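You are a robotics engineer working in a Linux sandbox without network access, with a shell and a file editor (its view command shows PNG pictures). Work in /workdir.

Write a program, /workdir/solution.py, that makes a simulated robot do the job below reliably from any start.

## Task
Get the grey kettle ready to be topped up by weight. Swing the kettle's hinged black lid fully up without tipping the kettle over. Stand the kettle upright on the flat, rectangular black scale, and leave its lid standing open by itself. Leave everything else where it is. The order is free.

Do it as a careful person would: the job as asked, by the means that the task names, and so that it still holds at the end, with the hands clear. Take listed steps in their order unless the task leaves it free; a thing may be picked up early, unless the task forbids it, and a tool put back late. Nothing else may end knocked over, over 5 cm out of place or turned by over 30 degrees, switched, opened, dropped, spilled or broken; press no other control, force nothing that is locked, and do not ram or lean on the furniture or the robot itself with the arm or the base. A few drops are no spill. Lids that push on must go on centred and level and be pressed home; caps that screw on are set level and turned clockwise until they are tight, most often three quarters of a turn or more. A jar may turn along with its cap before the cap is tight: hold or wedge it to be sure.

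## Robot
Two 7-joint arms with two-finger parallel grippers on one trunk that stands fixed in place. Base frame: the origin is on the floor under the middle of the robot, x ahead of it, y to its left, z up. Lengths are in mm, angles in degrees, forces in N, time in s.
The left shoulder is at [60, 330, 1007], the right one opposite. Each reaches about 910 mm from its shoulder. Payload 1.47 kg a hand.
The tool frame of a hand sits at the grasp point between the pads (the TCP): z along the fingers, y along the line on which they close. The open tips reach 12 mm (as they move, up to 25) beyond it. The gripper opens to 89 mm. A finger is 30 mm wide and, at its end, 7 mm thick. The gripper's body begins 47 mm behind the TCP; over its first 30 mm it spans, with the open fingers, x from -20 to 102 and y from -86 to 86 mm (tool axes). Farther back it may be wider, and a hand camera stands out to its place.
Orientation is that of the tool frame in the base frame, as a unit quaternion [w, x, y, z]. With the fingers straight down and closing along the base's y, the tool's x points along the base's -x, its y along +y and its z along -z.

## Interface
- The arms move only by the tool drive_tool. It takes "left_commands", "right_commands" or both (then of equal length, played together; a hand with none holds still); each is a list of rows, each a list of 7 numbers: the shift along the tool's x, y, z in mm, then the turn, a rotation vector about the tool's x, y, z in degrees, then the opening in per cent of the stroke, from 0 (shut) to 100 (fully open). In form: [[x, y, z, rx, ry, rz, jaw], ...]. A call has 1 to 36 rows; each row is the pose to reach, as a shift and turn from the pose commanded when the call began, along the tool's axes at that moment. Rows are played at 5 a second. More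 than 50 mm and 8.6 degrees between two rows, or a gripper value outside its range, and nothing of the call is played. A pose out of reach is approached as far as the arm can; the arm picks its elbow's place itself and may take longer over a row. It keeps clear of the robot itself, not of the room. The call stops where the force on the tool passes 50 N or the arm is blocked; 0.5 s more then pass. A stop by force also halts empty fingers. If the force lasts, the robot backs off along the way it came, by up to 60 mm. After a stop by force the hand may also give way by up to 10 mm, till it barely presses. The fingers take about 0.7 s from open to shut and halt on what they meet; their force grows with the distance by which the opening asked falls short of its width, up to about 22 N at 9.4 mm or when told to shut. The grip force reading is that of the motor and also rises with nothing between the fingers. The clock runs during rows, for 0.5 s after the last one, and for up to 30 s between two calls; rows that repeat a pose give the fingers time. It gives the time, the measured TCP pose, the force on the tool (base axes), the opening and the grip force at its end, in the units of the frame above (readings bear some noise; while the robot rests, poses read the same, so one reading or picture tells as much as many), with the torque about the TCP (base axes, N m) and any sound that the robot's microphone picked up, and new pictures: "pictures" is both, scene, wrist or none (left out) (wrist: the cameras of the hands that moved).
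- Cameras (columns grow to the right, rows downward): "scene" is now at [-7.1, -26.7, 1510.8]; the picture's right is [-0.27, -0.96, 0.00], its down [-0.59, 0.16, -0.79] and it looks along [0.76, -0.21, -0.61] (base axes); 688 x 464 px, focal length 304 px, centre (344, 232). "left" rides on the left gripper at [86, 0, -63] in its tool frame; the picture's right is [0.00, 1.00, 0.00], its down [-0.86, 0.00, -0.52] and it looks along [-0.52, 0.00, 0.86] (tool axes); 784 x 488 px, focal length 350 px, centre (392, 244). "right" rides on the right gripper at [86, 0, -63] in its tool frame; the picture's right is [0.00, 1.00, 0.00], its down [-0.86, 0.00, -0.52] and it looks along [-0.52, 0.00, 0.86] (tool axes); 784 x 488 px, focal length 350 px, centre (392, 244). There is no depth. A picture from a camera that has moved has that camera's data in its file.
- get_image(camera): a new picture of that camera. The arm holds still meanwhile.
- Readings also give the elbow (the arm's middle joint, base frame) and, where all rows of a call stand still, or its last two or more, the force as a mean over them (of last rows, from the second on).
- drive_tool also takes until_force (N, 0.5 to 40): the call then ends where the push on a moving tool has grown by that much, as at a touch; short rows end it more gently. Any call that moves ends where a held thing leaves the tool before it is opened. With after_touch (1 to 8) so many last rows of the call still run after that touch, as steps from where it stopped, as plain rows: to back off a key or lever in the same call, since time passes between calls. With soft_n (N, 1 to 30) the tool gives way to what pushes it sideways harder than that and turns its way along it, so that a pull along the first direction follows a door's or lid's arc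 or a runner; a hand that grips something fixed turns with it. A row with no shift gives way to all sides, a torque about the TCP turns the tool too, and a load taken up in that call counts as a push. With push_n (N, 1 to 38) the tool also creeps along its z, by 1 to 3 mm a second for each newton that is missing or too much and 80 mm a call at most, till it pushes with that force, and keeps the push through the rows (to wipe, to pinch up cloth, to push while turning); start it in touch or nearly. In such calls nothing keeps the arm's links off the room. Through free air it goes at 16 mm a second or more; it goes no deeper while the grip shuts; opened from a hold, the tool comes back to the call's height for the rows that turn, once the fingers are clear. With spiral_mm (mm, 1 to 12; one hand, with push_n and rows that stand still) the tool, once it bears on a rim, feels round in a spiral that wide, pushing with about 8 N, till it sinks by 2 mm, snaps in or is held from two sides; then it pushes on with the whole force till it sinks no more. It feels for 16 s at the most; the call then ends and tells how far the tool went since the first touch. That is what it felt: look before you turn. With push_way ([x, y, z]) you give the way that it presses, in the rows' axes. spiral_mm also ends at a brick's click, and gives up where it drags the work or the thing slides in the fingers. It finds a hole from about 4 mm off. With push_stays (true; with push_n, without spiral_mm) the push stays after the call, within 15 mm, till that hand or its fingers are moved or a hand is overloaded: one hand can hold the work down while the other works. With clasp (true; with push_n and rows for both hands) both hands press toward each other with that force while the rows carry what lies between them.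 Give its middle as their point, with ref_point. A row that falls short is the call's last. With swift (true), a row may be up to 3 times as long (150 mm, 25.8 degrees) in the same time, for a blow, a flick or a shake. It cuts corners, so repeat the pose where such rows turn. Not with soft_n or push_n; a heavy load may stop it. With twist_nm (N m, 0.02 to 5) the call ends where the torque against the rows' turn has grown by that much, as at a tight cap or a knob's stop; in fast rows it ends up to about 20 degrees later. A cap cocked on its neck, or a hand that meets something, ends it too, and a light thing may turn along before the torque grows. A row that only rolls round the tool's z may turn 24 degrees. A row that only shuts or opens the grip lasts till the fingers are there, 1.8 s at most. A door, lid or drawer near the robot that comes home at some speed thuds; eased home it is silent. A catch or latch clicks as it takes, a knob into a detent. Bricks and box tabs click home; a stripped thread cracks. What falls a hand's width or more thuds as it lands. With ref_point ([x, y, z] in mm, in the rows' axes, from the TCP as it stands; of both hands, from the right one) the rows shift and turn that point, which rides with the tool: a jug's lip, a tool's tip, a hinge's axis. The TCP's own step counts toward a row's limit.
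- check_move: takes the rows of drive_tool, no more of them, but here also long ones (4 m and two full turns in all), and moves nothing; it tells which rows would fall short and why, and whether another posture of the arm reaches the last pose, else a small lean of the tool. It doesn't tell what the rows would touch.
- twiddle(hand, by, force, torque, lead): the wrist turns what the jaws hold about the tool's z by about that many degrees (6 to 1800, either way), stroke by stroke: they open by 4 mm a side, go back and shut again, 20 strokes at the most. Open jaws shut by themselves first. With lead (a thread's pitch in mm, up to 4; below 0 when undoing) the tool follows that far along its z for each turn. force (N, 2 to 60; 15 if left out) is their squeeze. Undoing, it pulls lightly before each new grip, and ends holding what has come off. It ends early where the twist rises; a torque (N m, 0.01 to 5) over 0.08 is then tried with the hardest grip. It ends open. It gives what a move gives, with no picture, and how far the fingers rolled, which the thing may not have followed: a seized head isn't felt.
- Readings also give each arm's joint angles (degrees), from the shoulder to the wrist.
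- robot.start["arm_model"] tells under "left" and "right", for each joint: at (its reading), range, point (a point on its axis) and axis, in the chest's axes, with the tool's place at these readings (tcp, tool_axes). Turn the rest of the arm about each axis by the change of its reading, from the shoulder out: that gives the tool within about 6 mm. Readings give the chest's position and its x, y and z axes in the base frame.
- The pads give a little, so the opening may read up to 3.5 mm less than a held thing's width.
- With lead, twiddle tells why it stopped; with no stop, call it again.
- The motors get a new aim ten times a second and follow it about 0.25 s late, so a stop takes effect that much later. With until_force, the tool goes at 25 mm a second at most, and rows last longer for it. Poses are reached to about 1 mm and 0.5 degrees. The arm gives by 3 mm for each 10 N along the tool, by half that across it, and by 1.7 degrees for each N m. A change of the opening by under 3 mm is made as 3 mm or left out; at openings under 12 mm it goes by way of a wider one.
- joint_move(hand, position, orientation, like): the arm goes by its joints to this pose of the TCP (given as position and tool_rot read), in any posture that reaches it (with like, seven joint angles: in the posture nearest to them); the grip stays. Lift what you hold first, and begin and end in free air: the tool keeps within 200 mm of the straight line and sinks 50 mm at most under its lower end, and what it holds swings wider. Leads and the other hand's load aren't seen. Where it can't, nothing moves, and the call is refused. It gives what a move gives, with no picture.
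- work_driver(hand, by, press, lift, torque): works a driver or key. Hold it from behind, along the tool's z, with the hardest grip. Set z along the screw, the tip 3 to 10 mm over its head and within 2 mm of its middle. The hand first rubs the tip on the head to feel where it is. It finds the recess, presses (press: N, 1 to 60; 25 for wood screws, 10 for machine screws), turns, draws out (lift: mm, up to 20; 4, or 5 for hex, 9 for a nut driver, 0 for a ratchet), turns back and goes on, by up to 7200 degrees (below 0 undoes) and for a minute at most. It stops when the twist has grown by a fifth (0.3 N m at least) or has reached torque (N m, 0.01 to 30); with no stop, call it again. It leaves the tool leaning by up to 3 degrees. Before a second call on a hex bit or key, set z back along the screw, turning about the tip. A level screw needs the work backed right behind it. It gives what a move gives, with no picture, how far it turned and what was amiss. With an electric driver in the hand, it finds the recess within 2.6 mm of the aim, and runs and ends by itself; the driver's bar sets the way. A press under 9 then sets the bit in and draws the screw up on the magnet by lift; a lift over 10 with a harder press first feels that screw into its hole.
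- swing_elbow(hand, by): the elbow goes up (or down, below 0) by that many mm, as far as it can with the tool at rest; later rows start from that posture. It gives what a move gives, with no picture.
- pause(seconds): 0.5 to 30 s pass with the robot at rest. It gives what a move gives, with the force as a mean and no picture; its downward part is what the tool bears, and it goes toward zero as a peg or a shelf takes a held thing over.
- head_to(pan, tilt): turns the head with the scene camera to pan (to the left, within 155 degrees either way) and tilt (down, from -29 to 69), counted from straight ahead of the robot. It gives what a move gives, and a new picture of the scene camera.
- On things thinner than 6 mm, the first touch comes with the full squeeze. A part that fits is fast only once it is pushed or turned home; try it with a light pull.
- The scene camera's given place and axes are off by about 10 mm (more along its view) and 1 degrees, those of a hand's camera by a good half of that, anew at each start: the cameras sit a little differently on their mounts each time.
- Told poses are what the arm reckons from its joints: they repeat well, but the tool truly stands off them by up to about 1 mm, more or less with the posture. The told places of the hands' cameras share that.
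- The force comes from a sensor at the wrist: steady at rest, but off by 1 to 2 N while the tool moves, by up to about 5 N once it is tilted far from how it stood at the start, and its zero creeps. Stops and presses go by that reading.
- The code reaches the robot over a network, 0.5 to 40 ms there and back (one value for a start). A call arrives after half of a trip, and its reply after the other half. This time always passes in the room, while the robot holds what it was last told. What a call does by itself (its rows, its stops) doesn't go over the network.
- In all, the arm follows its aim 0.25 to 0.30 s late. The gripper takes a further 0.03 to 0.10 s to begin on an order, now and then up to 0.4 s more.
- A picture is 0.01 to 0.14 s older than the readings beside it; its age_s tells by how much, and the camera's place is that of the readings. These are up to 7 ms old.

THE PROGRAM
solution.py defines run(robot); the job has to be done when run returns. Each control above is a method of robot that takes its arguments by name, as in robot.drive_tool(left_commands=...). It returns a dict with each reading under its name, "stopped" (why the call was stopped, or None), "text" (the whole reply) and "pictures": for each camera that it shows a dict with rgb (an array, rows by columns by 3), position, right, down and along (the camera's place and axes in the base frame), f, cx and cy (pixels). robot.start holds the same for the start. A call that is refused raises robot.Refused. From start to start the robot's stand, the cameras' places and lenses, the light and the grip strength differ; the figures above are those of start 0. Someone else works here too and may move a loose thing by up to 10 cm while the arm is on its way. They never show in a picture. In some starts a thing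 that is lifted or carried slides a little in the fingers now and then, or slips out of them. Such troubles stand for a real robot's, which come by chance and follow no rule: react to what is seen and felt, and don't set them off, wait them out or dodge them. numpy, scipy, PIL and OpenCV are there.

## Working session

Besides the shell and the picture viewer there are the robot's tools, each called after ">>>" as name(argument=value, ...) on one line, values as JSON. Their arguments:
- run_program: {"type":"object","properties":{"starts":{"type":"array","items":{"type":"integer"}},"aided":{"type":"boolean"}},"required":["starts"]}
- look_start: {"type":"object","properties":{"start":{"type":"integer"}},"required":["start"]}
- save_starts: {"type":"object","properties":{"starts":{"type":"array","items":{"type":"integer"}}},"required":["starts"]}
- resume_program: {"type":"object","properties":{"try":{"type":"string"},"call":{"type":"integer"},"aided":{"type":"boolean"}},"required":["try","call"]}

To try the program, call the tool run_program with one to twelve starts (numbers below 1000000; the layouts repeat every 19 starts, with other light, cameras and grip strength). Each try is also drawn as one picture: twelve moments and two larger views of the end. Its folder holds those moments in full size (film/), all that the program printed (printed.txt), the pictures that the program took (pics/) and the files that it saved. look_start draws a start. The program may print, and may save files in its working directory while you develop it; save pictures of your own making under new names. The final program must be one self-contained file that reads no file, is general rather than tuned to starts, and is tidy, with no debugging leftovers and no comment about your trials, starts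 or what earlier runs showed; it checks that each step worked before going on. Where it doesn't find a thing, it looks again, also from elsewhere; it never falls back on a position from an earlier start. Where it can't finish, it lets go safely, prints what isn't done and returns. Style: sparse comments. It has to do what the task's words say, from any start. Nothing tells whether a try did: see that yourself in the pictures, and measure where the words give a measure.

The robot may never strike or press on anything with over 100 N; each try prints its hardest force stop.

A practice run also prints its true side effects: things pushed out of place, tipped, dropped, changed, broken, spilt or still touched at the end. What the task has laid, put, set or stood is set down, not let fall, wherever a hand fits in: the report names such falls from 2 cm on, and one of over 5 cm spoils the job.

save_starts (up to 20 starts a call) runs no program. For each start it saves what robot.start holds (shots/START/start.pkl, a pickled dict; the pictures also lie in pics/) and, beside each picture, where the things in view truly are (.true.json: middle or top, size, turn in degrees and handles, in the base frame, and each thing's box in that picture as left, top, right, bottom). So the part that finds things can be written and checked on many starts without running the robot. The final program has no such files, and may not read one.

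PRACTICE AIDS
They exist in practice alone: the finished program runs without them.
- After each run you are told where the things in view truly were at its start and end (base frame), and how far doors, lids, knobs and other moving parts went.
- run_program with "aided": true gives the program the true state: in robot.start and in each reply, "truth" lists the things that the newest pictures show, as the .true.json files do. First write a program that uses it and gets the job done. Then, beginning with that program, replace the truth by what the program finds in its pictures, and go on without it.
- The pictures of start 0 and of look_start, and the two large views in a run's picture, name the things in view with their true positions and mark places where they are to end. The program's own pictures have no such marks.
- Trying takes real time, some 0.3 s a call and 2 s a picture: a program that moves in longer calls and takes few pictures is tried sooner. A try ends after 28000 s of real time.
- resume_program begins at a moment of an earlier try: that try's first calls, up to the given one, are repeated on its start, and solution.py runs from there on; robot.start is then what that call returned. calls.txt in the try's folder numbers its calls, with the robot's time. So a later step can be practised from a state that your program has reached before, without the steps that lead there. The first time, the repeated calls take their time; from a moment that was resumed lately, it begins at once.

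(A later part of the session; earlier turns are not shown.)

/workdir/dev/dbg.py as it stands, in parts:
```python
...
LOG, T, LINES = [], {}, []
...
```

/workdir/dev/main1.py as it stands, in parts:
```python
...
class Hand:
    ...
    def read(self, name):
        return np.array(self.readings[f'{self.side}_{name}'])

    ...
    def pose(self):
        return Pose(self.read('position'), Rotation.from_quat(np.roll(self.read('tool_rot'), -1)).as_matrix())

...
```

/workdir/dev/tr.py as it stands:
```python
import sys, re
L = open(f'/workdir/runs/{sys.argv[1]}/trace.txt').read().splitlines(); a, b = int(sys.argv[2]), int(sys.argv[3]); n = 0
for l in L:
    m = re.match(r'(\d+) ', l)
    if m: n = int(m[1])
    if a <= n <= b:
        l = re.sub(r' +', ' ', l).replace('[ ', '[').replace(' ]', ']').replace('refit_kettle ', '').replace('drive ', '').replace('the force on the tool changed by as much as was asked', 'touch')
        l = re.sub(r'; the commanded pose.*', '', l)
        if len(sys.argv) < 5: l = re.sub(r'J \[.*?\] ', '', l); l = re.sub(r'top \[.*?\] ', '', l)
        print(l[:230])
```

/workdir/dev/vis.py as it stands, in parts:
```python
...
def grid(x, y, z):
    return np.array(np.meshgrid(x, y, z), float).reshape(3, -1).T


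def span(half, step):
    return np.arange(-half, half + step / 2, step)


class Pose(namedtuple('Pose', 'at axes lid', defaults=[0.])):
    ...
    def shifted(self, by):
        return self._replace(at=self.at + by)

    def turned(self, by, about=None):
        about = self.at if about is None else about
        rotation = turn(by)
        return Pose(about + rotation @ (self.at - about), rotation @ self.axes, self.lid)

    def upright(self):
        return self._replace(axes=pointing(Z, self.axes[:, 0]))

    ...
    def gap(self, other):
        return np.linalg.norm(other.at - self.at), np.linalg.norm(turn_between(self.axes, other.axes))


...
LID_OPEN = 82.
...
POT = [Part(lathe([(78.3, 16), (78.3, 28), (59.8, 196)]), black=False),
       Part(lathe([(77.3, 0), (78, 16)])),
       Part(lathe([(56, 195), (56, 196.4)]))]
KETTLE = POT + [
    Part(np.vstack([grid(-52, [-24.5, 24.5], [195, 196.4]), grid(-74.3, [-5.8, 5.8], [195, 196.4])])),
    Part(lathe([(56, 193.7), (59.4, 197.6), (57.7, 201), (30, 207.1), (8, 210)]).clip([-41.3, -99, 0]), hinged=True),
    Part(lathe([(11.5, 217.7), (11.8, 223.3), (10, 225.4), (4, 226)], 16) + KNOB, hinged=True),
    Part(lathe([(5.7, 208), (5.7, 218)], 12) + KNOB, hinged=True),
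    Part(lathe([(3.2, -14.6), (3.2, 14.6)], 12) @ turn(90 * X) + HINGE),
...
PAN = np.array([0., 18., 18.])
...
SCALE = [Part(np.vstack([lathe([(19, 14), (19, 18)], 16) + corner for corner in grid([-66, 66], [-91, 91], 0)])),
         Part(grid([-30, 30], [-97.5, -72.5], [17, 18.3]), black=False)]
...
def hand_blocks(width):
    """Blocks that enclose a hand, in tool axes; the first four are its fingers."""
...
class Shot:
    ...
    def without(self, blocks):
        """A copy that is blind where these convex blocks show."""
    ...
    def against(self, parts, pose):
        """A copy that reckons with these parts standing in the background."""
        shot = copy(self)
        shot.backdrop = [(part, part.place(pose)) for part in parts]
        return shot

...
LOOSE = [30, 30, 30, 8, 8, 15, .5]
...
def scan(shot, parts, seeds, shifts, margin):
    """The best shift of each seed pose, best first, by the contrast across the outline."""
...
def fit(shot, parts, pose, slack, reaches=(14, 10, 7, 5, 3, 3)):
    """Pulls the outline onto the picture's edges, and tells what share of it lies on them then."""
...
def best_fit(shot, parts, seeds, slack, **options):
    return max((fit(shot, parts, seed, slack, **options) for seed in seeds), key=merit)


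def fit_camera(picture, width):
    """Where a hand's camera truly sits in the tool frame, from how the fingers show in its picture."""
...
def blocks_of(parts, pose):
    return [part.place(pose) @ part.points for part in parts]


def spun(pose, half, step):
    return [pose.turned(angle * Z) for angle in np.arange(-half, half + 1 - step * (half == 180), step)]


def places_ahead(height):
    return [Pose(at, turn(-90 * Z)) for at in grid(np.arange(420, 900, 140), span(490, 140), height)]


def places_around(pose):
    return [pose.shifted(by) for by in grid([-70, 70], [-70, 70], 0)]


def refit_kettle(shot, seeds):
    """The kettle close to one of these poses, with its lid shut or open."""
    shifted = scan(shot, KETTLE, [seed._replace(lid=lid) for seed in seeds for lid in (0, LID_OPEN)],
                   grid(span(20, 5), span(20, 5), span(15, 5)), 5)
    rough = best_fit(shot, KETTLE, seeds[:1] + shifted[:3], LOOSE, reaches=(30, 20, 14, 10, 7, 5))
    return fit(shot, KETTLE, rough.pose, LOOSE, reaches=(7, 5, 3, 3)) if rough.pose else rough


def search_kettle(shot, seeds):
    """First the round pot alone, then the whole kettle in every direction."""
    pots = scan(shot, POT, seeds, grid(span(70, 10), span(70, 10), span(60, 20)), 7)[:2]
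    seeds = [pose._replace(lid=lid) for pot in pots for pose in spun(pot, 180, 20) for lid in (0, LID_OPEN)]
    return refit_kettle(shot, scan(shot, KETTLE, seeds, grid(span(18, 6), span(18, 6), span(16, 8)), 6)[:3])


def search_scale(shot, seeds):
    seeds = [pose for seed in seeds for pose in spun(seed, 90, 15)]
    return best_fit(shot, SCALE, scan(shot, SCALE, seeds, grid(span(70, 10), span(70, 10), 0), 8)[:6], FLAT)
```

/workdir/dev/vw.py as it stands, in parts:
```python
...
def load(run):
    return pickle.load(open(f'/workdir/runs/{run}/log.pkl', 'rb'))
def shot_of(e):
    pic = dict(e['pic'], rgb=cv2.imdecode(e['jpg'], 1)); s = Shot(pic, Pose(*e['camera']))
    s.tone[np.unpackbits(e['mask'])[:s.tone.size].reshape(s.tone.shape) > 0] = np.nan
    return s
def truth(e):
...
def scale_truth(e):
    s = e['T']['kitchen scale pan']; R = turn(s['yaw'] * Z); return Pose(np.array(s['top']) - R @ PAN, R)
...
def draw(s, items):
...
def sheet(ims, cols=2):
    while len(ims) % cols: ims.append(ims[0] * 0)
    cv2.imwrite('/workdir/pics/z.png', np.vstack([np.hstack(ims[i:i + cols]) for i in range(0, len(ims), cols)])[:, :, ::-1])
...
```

```bash
cd /workdir/dev && export OMP_NUM_THREADS=1 OPENBLAS_NUM_THREADS=1; (python3 b1.py held 0 > /tmp/a.txt 2>&1 & python3 b1.py held 1 > /tmp/b.txt 2>&1; wait; cat /tmp/a.txt /tmp/b.txt)
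cat > b2.py <<'E'
from vw import *
import time, glob, os, json
def show(tag, s, K, S):
    t = time.time(); k = search_kettle(s, places_ahead(780)); t1 = time.time()
    if not k.pose: return tag + ' none'
    c = search_scale(s.without(blocks_of(KETTLE, k.pose)), places_ahead(k.pose.at[2] - 18 * (K.at[2] > 785)))
    return '%s K %.2f %3d e%3.0f a%2.0f l%2.0f S %.2f %3d e%3.0f' % (tag, k.share, k.count, np.linalg.norm(k.pose @ [0, 0, 150] - K @ [0, 0, 150]), K.gap(k.pose)[1], abs(k.pose.lid - K.lid), c.share, c.count, np.linalg.norm(c.pose @ PAN - S @ PAN) if c.pose else -1)
half = int(sys.argv[2])
if sys.argv[1] == 'start':
  for n in range(half, 19, 2):
    st = pickle.load(open(f'/workdir/shots/{n}/start.pkl', 'rb')); T = {}
    for f in glob.glob(f'/workdir/shots/{n}/pics/*.true.json'):
        j = json.load(open(f)); T.update({x['name']: x for x in (j['things'] if isinstance(j, dict) else j)})
    arms = {s: Pose(np.array(st[s + '_position']), Rotation.from_quat(np.roll(st[s + '_tool_rot'], -1)).as_matrix()) for s in ('left', 'right')}; out = []
    for c, o in (('left', 'right'), ('right', 'left')):
        m = fit_camera(st['pictures'][c], 88.8); b = hand_blocks(88.8)
        s = Shot(st['pictures'][c], arms[c] @ m.pose).without([arms[c] @ x for x in b[:4]] + [arms[o] @ x for x in b])
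        out.append(show(c[0], s, truth(dict(T=T)), scale_truth(dict(T=T))))
    print('%2d' % n, ' | '.join(out), flush=True)
else:
  for d in sorted(glob.glob('/workdir/runs/014_*'))[half::2]:
    L = load(os.path.basename(d))
    for a, b in zip(L[2:], L[3:]):
        if a['side'] == 'left' and b['side'] == 'right' and b['n'] == a['n'] + 1 and a['camera'][0][2] > 1080:
            print(d[-3:], '%3d' % a['n'], ' | '.join(show(e['side'][0], shot_of(e).against(SCALE, scale_truth(e)), truth(e), scale_truth(e)) for e in (a, b)), flush=True)
E
(python3 b2.py start 0 > /tmp/a.txt 2>&1 & python3 b2.py start 1 > /tmp/b.txt 2>&1; wait; cat /tmp/a.txt /tmp/b.txt)
(python3 b2.py log 0 > /tmp/a.txt 2>&1 & python3 b2.py log 1 > /tmp/b.txt 2>&1; wait; cat /tmp/a.txt /tmp/b.txt)
```

```text
held 93 share min 0.71 med 0.85 med [185.    1.3   1.2   0.6   0.6   1.1] max [2.6 2.7 1.2 0.9 1.5]
_start25 55 held [167. -50. 187.] [0.8, 119.0, 8.05, 7.32, 6.57, 81.9, 0.89]
held 93 share min 0.72 med 0.82 med [178.    1.3   1.3   0.7   0.4   1.2] max [ 8.   7.3  6.6 81.9  1.7]
 0 l K 0.45  45 e268 a56 l 0 S 0.53  26 e600 | r K 0.94 136 e  5 a 1 l 0 S 0.99  79 e  7
 2 l K 0.34  38 e247 a132 l 0 S 0.37  29 e530 | r K 0.94 130 e  4 a 0 l 0 S 1.00  86 e  4
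 4 l K 0.30  34 e264 a124 l 0 S 0.42  28 e576 | r K 0.93 124 e  3 a 0 l 0 S 1.00  89 e  4
 6 l K 0.93  80 e  4 a 0 l 0 S 1.00  88 e  3 | r K 0.94 134 e  3 a 1 l 0 S 1.00  78 e  3
 8 l K 0.95 100 e  3 a 0 l 0 S 1.00  87 e  4 | r K 0.91 141 e  4 a 0 l 0 S 0.98  87 e  5
10 l K 0.92  71 e  7 a 1 l 0 S 1.00  90 e  8 | r K 0.93 136 e  3 a 0 l 0 S 0.99  88 e  5
12 l K 0.90  82 e  4 a 0 l 0 S 1.00  96 e  3 | r K 0.92 116 e  3 a 0 l 0 S 0.99  80 e  3
14 l K 0.91 119 e  4 a 1 l 0 S 1.00 106 e  5 | r K 0.94 134 e  4 a 0 l 0 S 0.97  75 e  4
16 l K 0.36  37 e209 a132 l 0 S 0.35  25 e674 | r K 0.90 121 e  2 a 1 l 0 S 0.96  71 e  3
18 l K 0.92 110 e  3 a 0 l 0 S 1.00  88 e  5 | r K 0.93 123 e  2 a 0 l 0 S 0.99  71 e  2
 1 l K 0.36  44 e227 a132 l 0 S 0.60  35 e569 | r K 0.90 134 e  2 a 1 l 0 S 0.98  97 e  2
 3 l K 0.42  44 e250 a56 l 0 S 0.58  26 e605 | r K 0.95 138 e  4 a 0 l 0 S 0.93  74 e  7
 5 l K 0.94 135 e  4 a 1 l 0 S 1.00 103 e  7 | r K 0.93 124 e  5 a 0 l 0 S 1.00  80 e  7
 7 l K 0.45  43 e262 a55 l 0 S 0.51  29 e585 | r K 0.91 135 e  5 a 1 l 0 S 0.99  98 e  7
 9 l K 0.91  85 e  2 a 0 l 0 S 1.00 109 e  3 | r K 0.94 132 e  2 a 0 l 0 S 1.00  81 e  3
11 l K 0.38  47 e223 a130 l 0 S 0.35  28 e543 | r K 0.92 135 e  3 a 0 l 0 S 0.95  78 e  6
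13 l K 0.40  49 e212 a132 l 0 S 0.38  28 e343 | r K 0.92 123 e  2 a 0 l 0 S 0.91  83 e  3
15 l K 0.96 130 e  3 a 1 l 0 S 0.99 101 e  4 | r K 0.94 133 e  5 a 1 l 0 S 0.99  80 e  7
17 l K 0.90  75 e  3 a 1 l 0 S 1.00  93 e  4 | r K 0.90 121 e  5 a 0 l 0 S 1.00  81 e  6
rt0  29 l K 0.35  29 e426 a69 l82 S 0.41  29 e461 | r K 0.91 116 e  7 a 1 l 0 S 0.47  14 e 36
rt0  76 l K 0.94 219 e  1 a 1 l 0 S 0.97  75 e  2 | r K 0.97  98 e  7 a 1 l 0 S 0.80  24 e 12
t21  18 l K 0.72  89 e  4 a30 l 0 S 0.38  17 e691 | r K 0.34  53 e508 a161 l 0 S 0.85  28 e 19
t21  22 l K 0.76 105 e  7 a 1 l 0 S 0.87  26 e  6 | r K 0.94 137 e  2 a 0 l 0 S 0.68  21 e  7
t21  50 l K 0.26  32 e423 a76 l82 S 0.36  31 e467 | r K 0.90 110 e  7 a 1 l 0 S 0.27   8 e 55
t21 101 l K 0.90 209 e  2 a 0 l 0 S 0.77  23 e  2 | r K 0.97  87 e  7 a 1 l 0 S 0.80  24 e 17
t24  18 l K 0.34  33 e544 a155 l 0 S 0.34  36 e411 | r K 0.30  43 e578 a152 l 0 S 0.88  37 e 10
t24  22 l K 0.94 135 e  4 a 1 l 0 S 1.00  39 e  3 | r K 0.66  54 e  2 a180 l 0 S 0.33  10 e  7
t24  50 l K 0.84 198 e  1 a 1 l 0 S 1.00  77 e  3 | r K 0.92  98 e  6 a 0 l 0 S 0.45  21 e622
t24  82 l K 0.89 226 e  2 a 1 l 2 S 0.98  52 e  4 | r K 0.39  27 e132 a174 l 3 S 0.65  24 e 16
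t24 112 l K 0.75 171 e  2 a 1 l 0 S 0.91  59 e  4 | r K 0.30  39 e130 a172 l 0 S 0.30  17 e 48
t24 159 l K 0.95 214 e  2 a 0 l 0 S 1.00  38 e  2 | r K 0.97  93 e  6 a 1 l 0 S 0.94  34 e 16
t26  29 l K 0.85 200 e  2 a 0 l 0 S 0.42  15 e644 | r K 0.42  41 e 45 a116 l82 S 0.80  37 e 56
t26  84 l K 0.95 199 e  4 a 1 l 0 S 0.98  45 e  4 | r K 0.94  91 e  7 a 0 l 0 S 0.75  30 e 16
t26  90 l K 0.92 148 e  4 a 1 l 0 S 0.31  27 e590 | r K 0.95  55 e  7 a 1 l82 S 0.55  37 e 48
t29  29 l K 0.22  24 e469 a104 l82 S 0.42  36 e435 | r K 0.92 131 e  3 a 1 l 0 S 0.50  15 e  9
t29  46 l K 0.72  97 e 17 a20 l82 S 0.84  47 e 16 | r K 0.86 127 e  3 a 1 l 0 S 0.94  34 e 17
t29 130 l K 0.94 227 e  3 a 1 l 0 S 1.00  62 e  4 | r K 0.45  50 e610 a98 l82 S 0.97  29 e 16
t12  29 l K 0.28  22 e537 a69 l82 S 0.53  43 e481 | r K 0.91 128 e  6 a 1 l 0 S 0.30   9 e 11
t12  46 l K 0.86 227 e  1 a 0 l 0 S 0.83  25 e 54 | r K 0.88 114 e  6 a 1 l 0 S 0.55  29 e622
t12 107 l K 0.93 215 e  2 a 0 l 0 S 0.70  44 e  7 | r K 0.94 100 e  5 a 0 l 0 S 0.73  22 e 16
t22  29 l K 0.31  29 e383 a80 l82 S 0.40  29 e458 | r K 0.90 108 e  7 a 1 l 0 S 0.33  11 e 56
t22  84 l K 0.90 204 e  2 a 0 l 0 S 0.93  40 e  1 | r K 0.95 105 e  6 a 1 l 0 S 0.83  25 e 13
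t25  29 l K 0.79 149 e  2 a 1 l 0 S 0.30   9 e651 | r K 0.89 119 e  6 a 1 l 0 S 0.37  13 e 50
t25  76 l K 0.94 222 e  3 a 1 l 0 S 0.98  53 e  3 | r K 0.75  52 e 70 a 3 l82 S 0.83  25 e 43
t27  29 l K 0.27  33 e431 a86 l82 S 0.39  31 e426 | r K 0.92 129 e  6 a 1 l 0 S 0.73  22 e  8
t27  76 l K 0.91 208 e  2 a 0 l 0 S 0.29  30 e 40 | r K 0.93  97 e  6 a 0 l 0 S 0.90  28 e 12
rt4  29 l K 0.30  36 e415 a21 l82 S 0.50  36 e433 | r K 0.41  39 e 44 a114 l82 S 0.75  43 e 56
rt4  76 l K 0.92 206 e  5 a 1 l 0 S 1.00  61 e  6 | r K 0.94 102 e  6 a 0 l 0 S 0.84  41 e 13
```

```bash
cd /workdir/dev && python3 - <<'E'
s = open('vis.py').read()
i, j = s.index("def refit_kettle"), s.index("def search_scale")
s = s[:i] + '''def scan_kettle(shot, seeds, shifts, margin):
    """The two best poses with the lid shut and the two best with it open."""
    return [pose for lid in (0, LID_OPEN)
            for pose in scan(shot, KETTLE, [seed._replace(lid=lid) for seed in seeds], shifts, margin)[:2]]


def refit_kettle(shot, seeds):
    """The kettle close to one of these poses; the first is the likeliest."""
    seeds = seeds[:1] + scan_kettle(shot, seeds, grid(span(20, 5), span(20, 5), span(15, 5)), 5)
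    rough = best_fit(shot, KETTLE, seeds, LOOSE, reaches=(30, 20, 14, 10, 7, 5))
    return fit(shot, KETTLE, rough.pose, LOOSE, reaches=(7, 5, 3, 3)) if rough.pose else rough


def search_kettle_near(shot, pose):
    seeds = [seed for place in places_around(pose.upright()) for seed in spun(place, 36, 12)]
    return refit_kettle(shot, scan_kettle(shot, seeds, grid(span(70, 7), span(70, 7), span(15, 15)), 6))


def search_kettle(shot, places):
    """First the round pot alone, then the whole kettle in every direction."""
    pots = scan(shot, POT, places, grid(span(70, 10), span(70, 10), span(60, 20)), 7)[:3]
    seeds = [seed for pot in pots for seed in spun(pot, 180, 20)]
    return refit_kettle(shot, scan_kettle(shot, seeds, grid(span(30, 6), span(30, 6), span(30, 10)), 6))


''' + s[j:]
open('vis.py', 'w').write(s)
s = open('b2.py').read()
s = s.replace("t = time.time(); k = search_kettle(s, places_ahead(780)); t1 = time.time()", """t = time.time(); a = rng.uniform(0, 7); d = rng.uniform(40, 100) * np.array([np.cos(a), np.sin(a), 0])
    k = search_kettle_near(s, K.shifted(d).turned(rng.uniform(-20, 20) * Z)) if sys.argv[1] == 'near' else search_kettle(s, places_ahead(780)); t1 = time.time(); s.backdrop = []""")
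s = s.replace("places_ahead(k.pose.at[2] - 18 * (K.at[2] > 785)))", "places_around(S.shifted(d)) if sys.argv[1] == 'near' else places_ahead(k.pose.at[2] - 18 * (K.at[2] > 785)))")
s = s.replace("half = int(sys.argv[2])", "half = int(sys.argv[2]); rng = np.random.default_rng(half)").replace("e%3.0f' % (tag,", "e%3.0f t%.0f' % (tag,").replace("if c.pose else -1)", "if c.pose else -1, t1 - t)")
open('b2.py', 'w').write(s)
E
export OMP_NUM_THREADS=1 OPENBLAS_NUM_THREADS=1
(python3 b2.py near 0 > /tmp/a.txt 2>&1 & python3 b2.py near 1 > /tmp/b.txt 2>&1; wait; cat /tmp/a.txt /tmp/b.txt)
(python3 b2.py start 0 > /tmp/a.txt 2>&1 & python3 b2.py start 1 > /tmp/b.txt 2>&1; wait; cat /tmp/a.txt /tmp/b.txt | cut -c1-32,52-120)
```

```text
rt0  29 l K 0.88 183 e  1 a 1 l 0 S 0.87  26 e  9 t1 | r K 0.91 117 e  7 a 1 l 0 S 0.93  53 e  3 t1
rt0  76 l K 0.94 219 e  1 a 1 l 0 S 0.89 124 e  3 t2 | r K 0.97  98 e  7 a 1 l 0 S 0.80  45 e 13 t1
t21  18 l K 0.68 115 e  9 a 2 l82 S 0.73  22 e  2 t1 | r K 0.98 110 e  2 a 0 l 0 S 0.86  59 e  2 t2
t21  22 l K 0.64 100 e 10 a 1 l82 S 1.00  96 e  3 t2 | r K 0.94 137 e  2 a 0 l 0 S 1.00  86 e  3 t1
t21  50 l K 0.84 157 e  1 a 1 l 0 S 0.15  14 e 73 t1 | r K 0.90 110 e  7 a 1 l 0 S 0.96  55 e  4 t1
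t21 101 l K 0.90 209 e  2 a 0 l 0 S 0.95 128 e  3 t2 | r K 0.97  87 e  7 a 1 l 0 S 0.76  41 e 22 t1
t24  18 l K 0.25  37 e 25 a48 l82 S 1.00  39 e  4 t2 | r K 0.26  34 e 11 a37 l82 S 0.88  56 e  3 t2
t24  22 l K 0.94 136 e  4 a 1 l 0 S 1.00  93 e  4 t2 | r K 0.90 133 e  2 a 0 l 0 S 0.98  62 e  3 t1
t24  50 l K 0.84 198 e  1 a 1 l 0 S 1.00  78 e  4 t1 | r K 0.91  99 e  6 a 1 l 0 S 0.63  19 e  4 t1
t24  82 l K 0.89 226 e  2 a 1 l 2 S 0.90  75 e  5 t2 | r K 0.91 111 e  4 a 0 l 2 S 0.93  28 e  6 t1
t24 112 l K 0.75 171 e  2 a 1 l 0 S 0.95  88 e  6 t1 | r K 0.89 121 e  6 a 1 l 0 S 0.87  26 e  4 t1
t24 159 l K 0.95 214 e  2 a 0 l 0 S 0.98 125 e  5 t1 | r K 0.97  93 e  6 a 1 l 0 S 0.78  46 e 18 t2
t26  29 l K 0.85 200 e  2 a 0 l 0 S 1.00  43 e  3 t2 | r K 0.92 122 e  6 a 1 l 0 S 0.93  55 e 10 t2
t26  84 l K 0.95 199 e  4 a 1 l 0 S 0.97 132 e  3 t2 | r K 0.94  91 e  7 a 0 l 0 S 0.74  43 e 14 t1
t26  90 l K 0.93 150 e  5 a 1 l 0 S 1.00  61 e  2 t1 | r K 0.95  55 e  7 a 1 l82 S 1.00  62 e  8 t2
t29  29 l K 0.82 148 e  3 a 1 l 0 S 0.67  20 e 45 t2 | r K 0.92 131 e  3 a 1 l 0 S 0.92  58 e  2 t2
t29  46 l K 0.77 105 e 17 a 5 l82 S 0.74  61 e 15 t1 | r K 0.86 127 e  3 a 1 l 0 S 0.91  78 e  1 t1
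t29 130 l K 0.94 227 e  3 a 1 l 0 S 1.00 126 e  5 t2 | r K 0.98  94 e  4 a 0 l 0 S 0.77  44 e 20 t1
t12  29 l K 0.84 170 e  1 a 0 l 0 S 0.73  22 e  2 t2 | r K 0.91 128 e  6 a 1 l 0 S 0.89  54 e  2 t1
t12  46 l K 0.86 227 e  1 a 0 l 0 S 0.70  40 e 11 t2 | r K 0.87 113 e  6 a 1 l 0 S 0.97  39 e  2 t1
t12 107 l K 0.93 214 e  2 a 0 l 0 S 0.99 124 e  3 t1 | r K 0.94 100 e  5 a 0 l 0 S 0.96  51 e  2 t1
t22  29 l K 0.80 148 e  0 a 0 l 0 S 0.67  20 e 44 t1 | r K 0.90 108 e  7 a 1 l 0 S 0.95  53 e  4 t1
t22  84 l K 0.90 204 e  2 a 0 l 0 S 0.96 125 e  3 t2 | r K 0.95 105 e  6 a 1 l 0 S 0.75  41 e 15 t2
t25  29 l K 0.79 149 e  2 a 1 l 0 S 0.80  24 e  3 t2 | r K 0.89 119 e  6 a 1 l 0 S 0.95  57 e  8 t2
t25  76 l K 0.94 223 e  3 a 1 l 0 S 0.98 127 e  4 t2 | r K 0.94 103 e  7 a 1 l 0 S 0.88  50 e  5 t1
t27  29 l K 0.86 193 e  2 a 0 l 0 S 0.93  28 e 11 t1 | r K 0.92 129 e  6 a 1 l 0 S 0.90  54 e  4 t1
t27  76 l K 0.91 208 e  2 a 0 l 0 S 0.96 126 e  3 t1 | r K 0.93  97 e  6 a 0 l 0 S 0.80  48 e 13 t1
rt4  29 l K 0.86 170 e  4 a 0 l 0 S 0.63  19 e 45 t1 | r K 0.93 125 e  5 a 1 l 0 S 0.92  55 e  6 t1
rt4  76 l K 0.92 206 e  5 a 1 l 0 S 0.96 130 e  7 t1 | r K 0.94 102 e  6 a 0 l 0 S 0.76  45 e 12 t1
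 0 l K 0.83  94 e  3 a 0 l82 S 1 K 0.94 136 e  5 a 1 l 0 S 0.99  79 e  7 t2
 2 l K 0.34  41 e266 a123 l 0 S r K 0.94 130 e  4 a 0 l 0 S 1.00  86 e  4 t3
 4 l K 0.39  34 e251 a130 l 0 S r K 0.93 124 e  3 a 0 l 0 S 1.00  89 e  4 t2
 6 l K 0.93  80 e  4 a 0 l 0 S 1 K 0.94 134 e  3 a 1 l 0 S 1.00  78 e  3 t3
 8 l K 0.95 100 e  3 a 0 l 0 S 1 K 0.91 141 e  4 a 0 l 0 S 0.98  87 e  5 t2
10 l K 0.92  71 e  7 a 1 l 0 S 1 K 0.93 136 e  3 a 0 l 0 S 0.99  88 e  5 t3
12 l K 0.90  82 e  5 a 0 l 0 S 1 K 0.92 116 e  3 a 0 l 0 S 1.00  81 e  4 t2
14 l K 0.91 119 e  4 a 1 l 0 S 1 K 0.94 134 e  4 a 0 l 0 S 0.97  75 e  4 t3
16 l K 0.36  36 e209 a132 l 0 S r K 0.90 121 e  2 a 1 l 0 S 0.96  71 e  3 t2
18 l K 0.92 110 e  3 a 0 l 0 S 1 K 0.93 123 e  2 a 0 l 0 S 0.99  71 e  2 t3
 1 l K 0.88 114 e  1 a 0 l 0 S 0 K 0.90 134 e  2 a 1 l 0 S 0.98  97 e  2 t2
 3 l K 0.38  39 e231 a133 l 0 S r K 0.95 138 e  4 a 0 l 0 S 0.93  74 e  7 t2
 5 l K 0.94 135 e  4 a 1 l 0 S 1 K 0.93 124 e  5 a 0 l 0 S 1.00  80 e  7 t2
 7 l K 0.35  34 e240 a127 l 0 S r K 0.91 135 e  5 a 1 l 0 S 0.99  98 e  7 t3
 9 l K 0.91  85 e  2 a 0 l 0 S 1 K 0.94 132 e  2 a 0 l 0 S 1.00  81 e  3 t3
11 l K 0.92 123 e  4 a 1 l 0 S 1 K 0.92 135 e  3 a 0 l 0 S 0.95  78 e  6 t3
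13 l K 0.34  41 e219 a130 l 0 S r K 0.92 123 e  2 a 0 l 0 S 0.91  83 e  3 t2
15 l K 0.95 130 e  3 a 1 l 0 S 0 K 0.94 133 e  5 a 1 l 0 S 0.99  80 e  7 t2
17 l K 0.90  75 e  3 a 1 l 0 S 1 K 0.90 121 e  5 a 0 l 0 S 1.00  81 e  6 t3
```

```bash
cd /workdir/dev && export OMP_NUM_THREADS=1 OPENBLAS_NUM_THREADS=1; python3 tr.py 014_start24 9 23; python3 tr.py 014_start21 9 17; python3 - <<'E'
from vw import *
L = load('014_start24')
for e in L[3:9]: print(e['n'], truth(e).at, e['T']['kettle']['yaw'], e['T']['kettle']['tilt'], e['pic'].get('age_s'))
sheet([draw(shot_of(e), [(KETTLE, truth(e))]) for e in L if e['n'] in (18, 19)])
E
```

```text
9 left t 16.4 [590.8 38.9 1021.9] F [-0.4 -0.4 0.2] w 0.0 
 K 1 0.94 223 [604.2 -93.2 773.] tilt 0.3 lid 0.1 err [1. -0.5 -0.] [-0.1 -0.3 0.2] true tilt 0 lid -0.0 1.0
11 left t 18.7 [605.5 -12.8 1001.6] F [-0.2 -0.4 0.3] w 0.0 
 K 1 0.13 34 [611.7 -98.2 807.4] tilt 5.7 lid 68.9 err [95. -40.2 34.4] [4.9 2.8 -17.8] true tilt 0 lid -0.0 0.9
13 right t 20.8 [566. -77.2 1074.1] F [-0.3 0.1 0.] w 48.9 
14 right t 21.9 [541. -73.7 1117.5] F [0.1 0.1 -0.1] w 48.9 
15 right t 23.1 [541.2 -74.7 1174.6] F [0.2 0. 0.2] w 48.9 
16 left t 24.2 [590.9 38.9 1022.5] F [-0.2 -0.3 0.3] w 0.0 
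17 left t 25.9 [547. 112.3 1107.1] F [0. -0.1 0.3] w 0.0 
 K 2 0.08 23 [581.1 -95. 780.2] tilt 5.5 lid 3.2 err [64.4 -37.1 7.2] [5.1 2. -1.9] true tilt 0 lid -0.0 1.5
 K search_kettle 2 0.32 73 [899.7 -503.3 751.6] tilt 10.2 lid 0.0 err [383. -445.3 -21.4] [-6.7 12.7 -158.7] true tilt 0 lid -0.0 3.4
20 right t 33.8 [330.2 -170.3 1239.7] F [0.3 -0.1 -0.1] w 88.8 
21 left t 36.5 [330.2 169.5 1239.8] F [0.3 -0.3 0.] w 88.8 
 mount left [1.9 0.4 -3.7] [-0.1 -0. -0.3] 0.93 111
 K 2 0.09 24 [584.1 -93.4 756.9] tilt 3.8 lid 0.0 err [67.4 -35.4 -16.1] [-1.9 -3.3 9.5] true tilt 0 lid -0.0 1.1
 K search_kettle 2 0.75 221 [513.6 -61.1 773.4] tilt 0.9 lid 0.7 err [-3.1 -3.2 0.4] [-0.6 0.7 -0.8] true tilt 0 lid -0.0 2.6
 S fit 2 0.95 149 [622.7 122.5 772.6] tilt 0.0 lid 0.0 err [-1.4 -3.4 -0.4] 0.0
9 left t 15.9 [586.1 -16.6 1023.6] F [0.2 -0.1 0.5] w 0.0 
 K 1 0.95 216 [604.6 -147.5 773.] tilt 0.2 lid 0.0 err [2. 0.1 -0.] [0. -0.2 -0.1] true tilt 0 lid -0.0 0.8
11 left t 18.2 [603.4 -67.9 1000.5] F [0.1 -0.1 0.2] w 0.0 
 K 1 0.1 25 [626. -170.9 760.1] tilt 5.0 lid 83.8 err [55.2 23.7 -12.9] [-2.3 4.4 -8.9] true tilt 0 lid -0.0 0.9
13 right t 20.3 [566.8 -132.6 1075.] F [0.1 0.4 -0.2] w 48.8 
14 right t 21.5 [541.5 -131.2 1117.9] F [0.1 0.2 0.2] w 48.8 
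15 right t 22.7 [541.2 -130.7 1168.2] F [0. 0.6 0.1] w 48.8 
16 left t 23.9 [585.8 -16.1 1023.6] F [0.2 -0.2 0.3] w 0.0 
17 left t 25.5 [548.2 53.9 1102.5] F [0.3 -0.3 0.1] w 0.0 
 K 2 0.15 44 [585.9 -198.6 763.2] tilt 5.7 lid 3.4 err [15. -3.9 -9.8] [-4.3 3.8 18.5] true tilt 0 lid -0.0 1.5
 K search_kettle 2 0.52 109 [570. -195.6 769.3] tilt 2.1 lid 2.1 err [-0.9 -1. -3.7] [1.6 1.5 46.7] true tilt 0 lid -0.0 3.3
8 [603.2 -92.7 773. ] -96.0 0 0.045
10 [603.2 -92.7 773. ] -96.0 0 0.022
12 [516.7 -58.  773. ] -102.0 0 0.044
18 [516.7 -58.  773. ] -102.0 0 0.033
19 [516.7 -58.  773. ] -102.0 0 0.033
22 [516.7 -58.  773. ] -102.0 0 0.042
```

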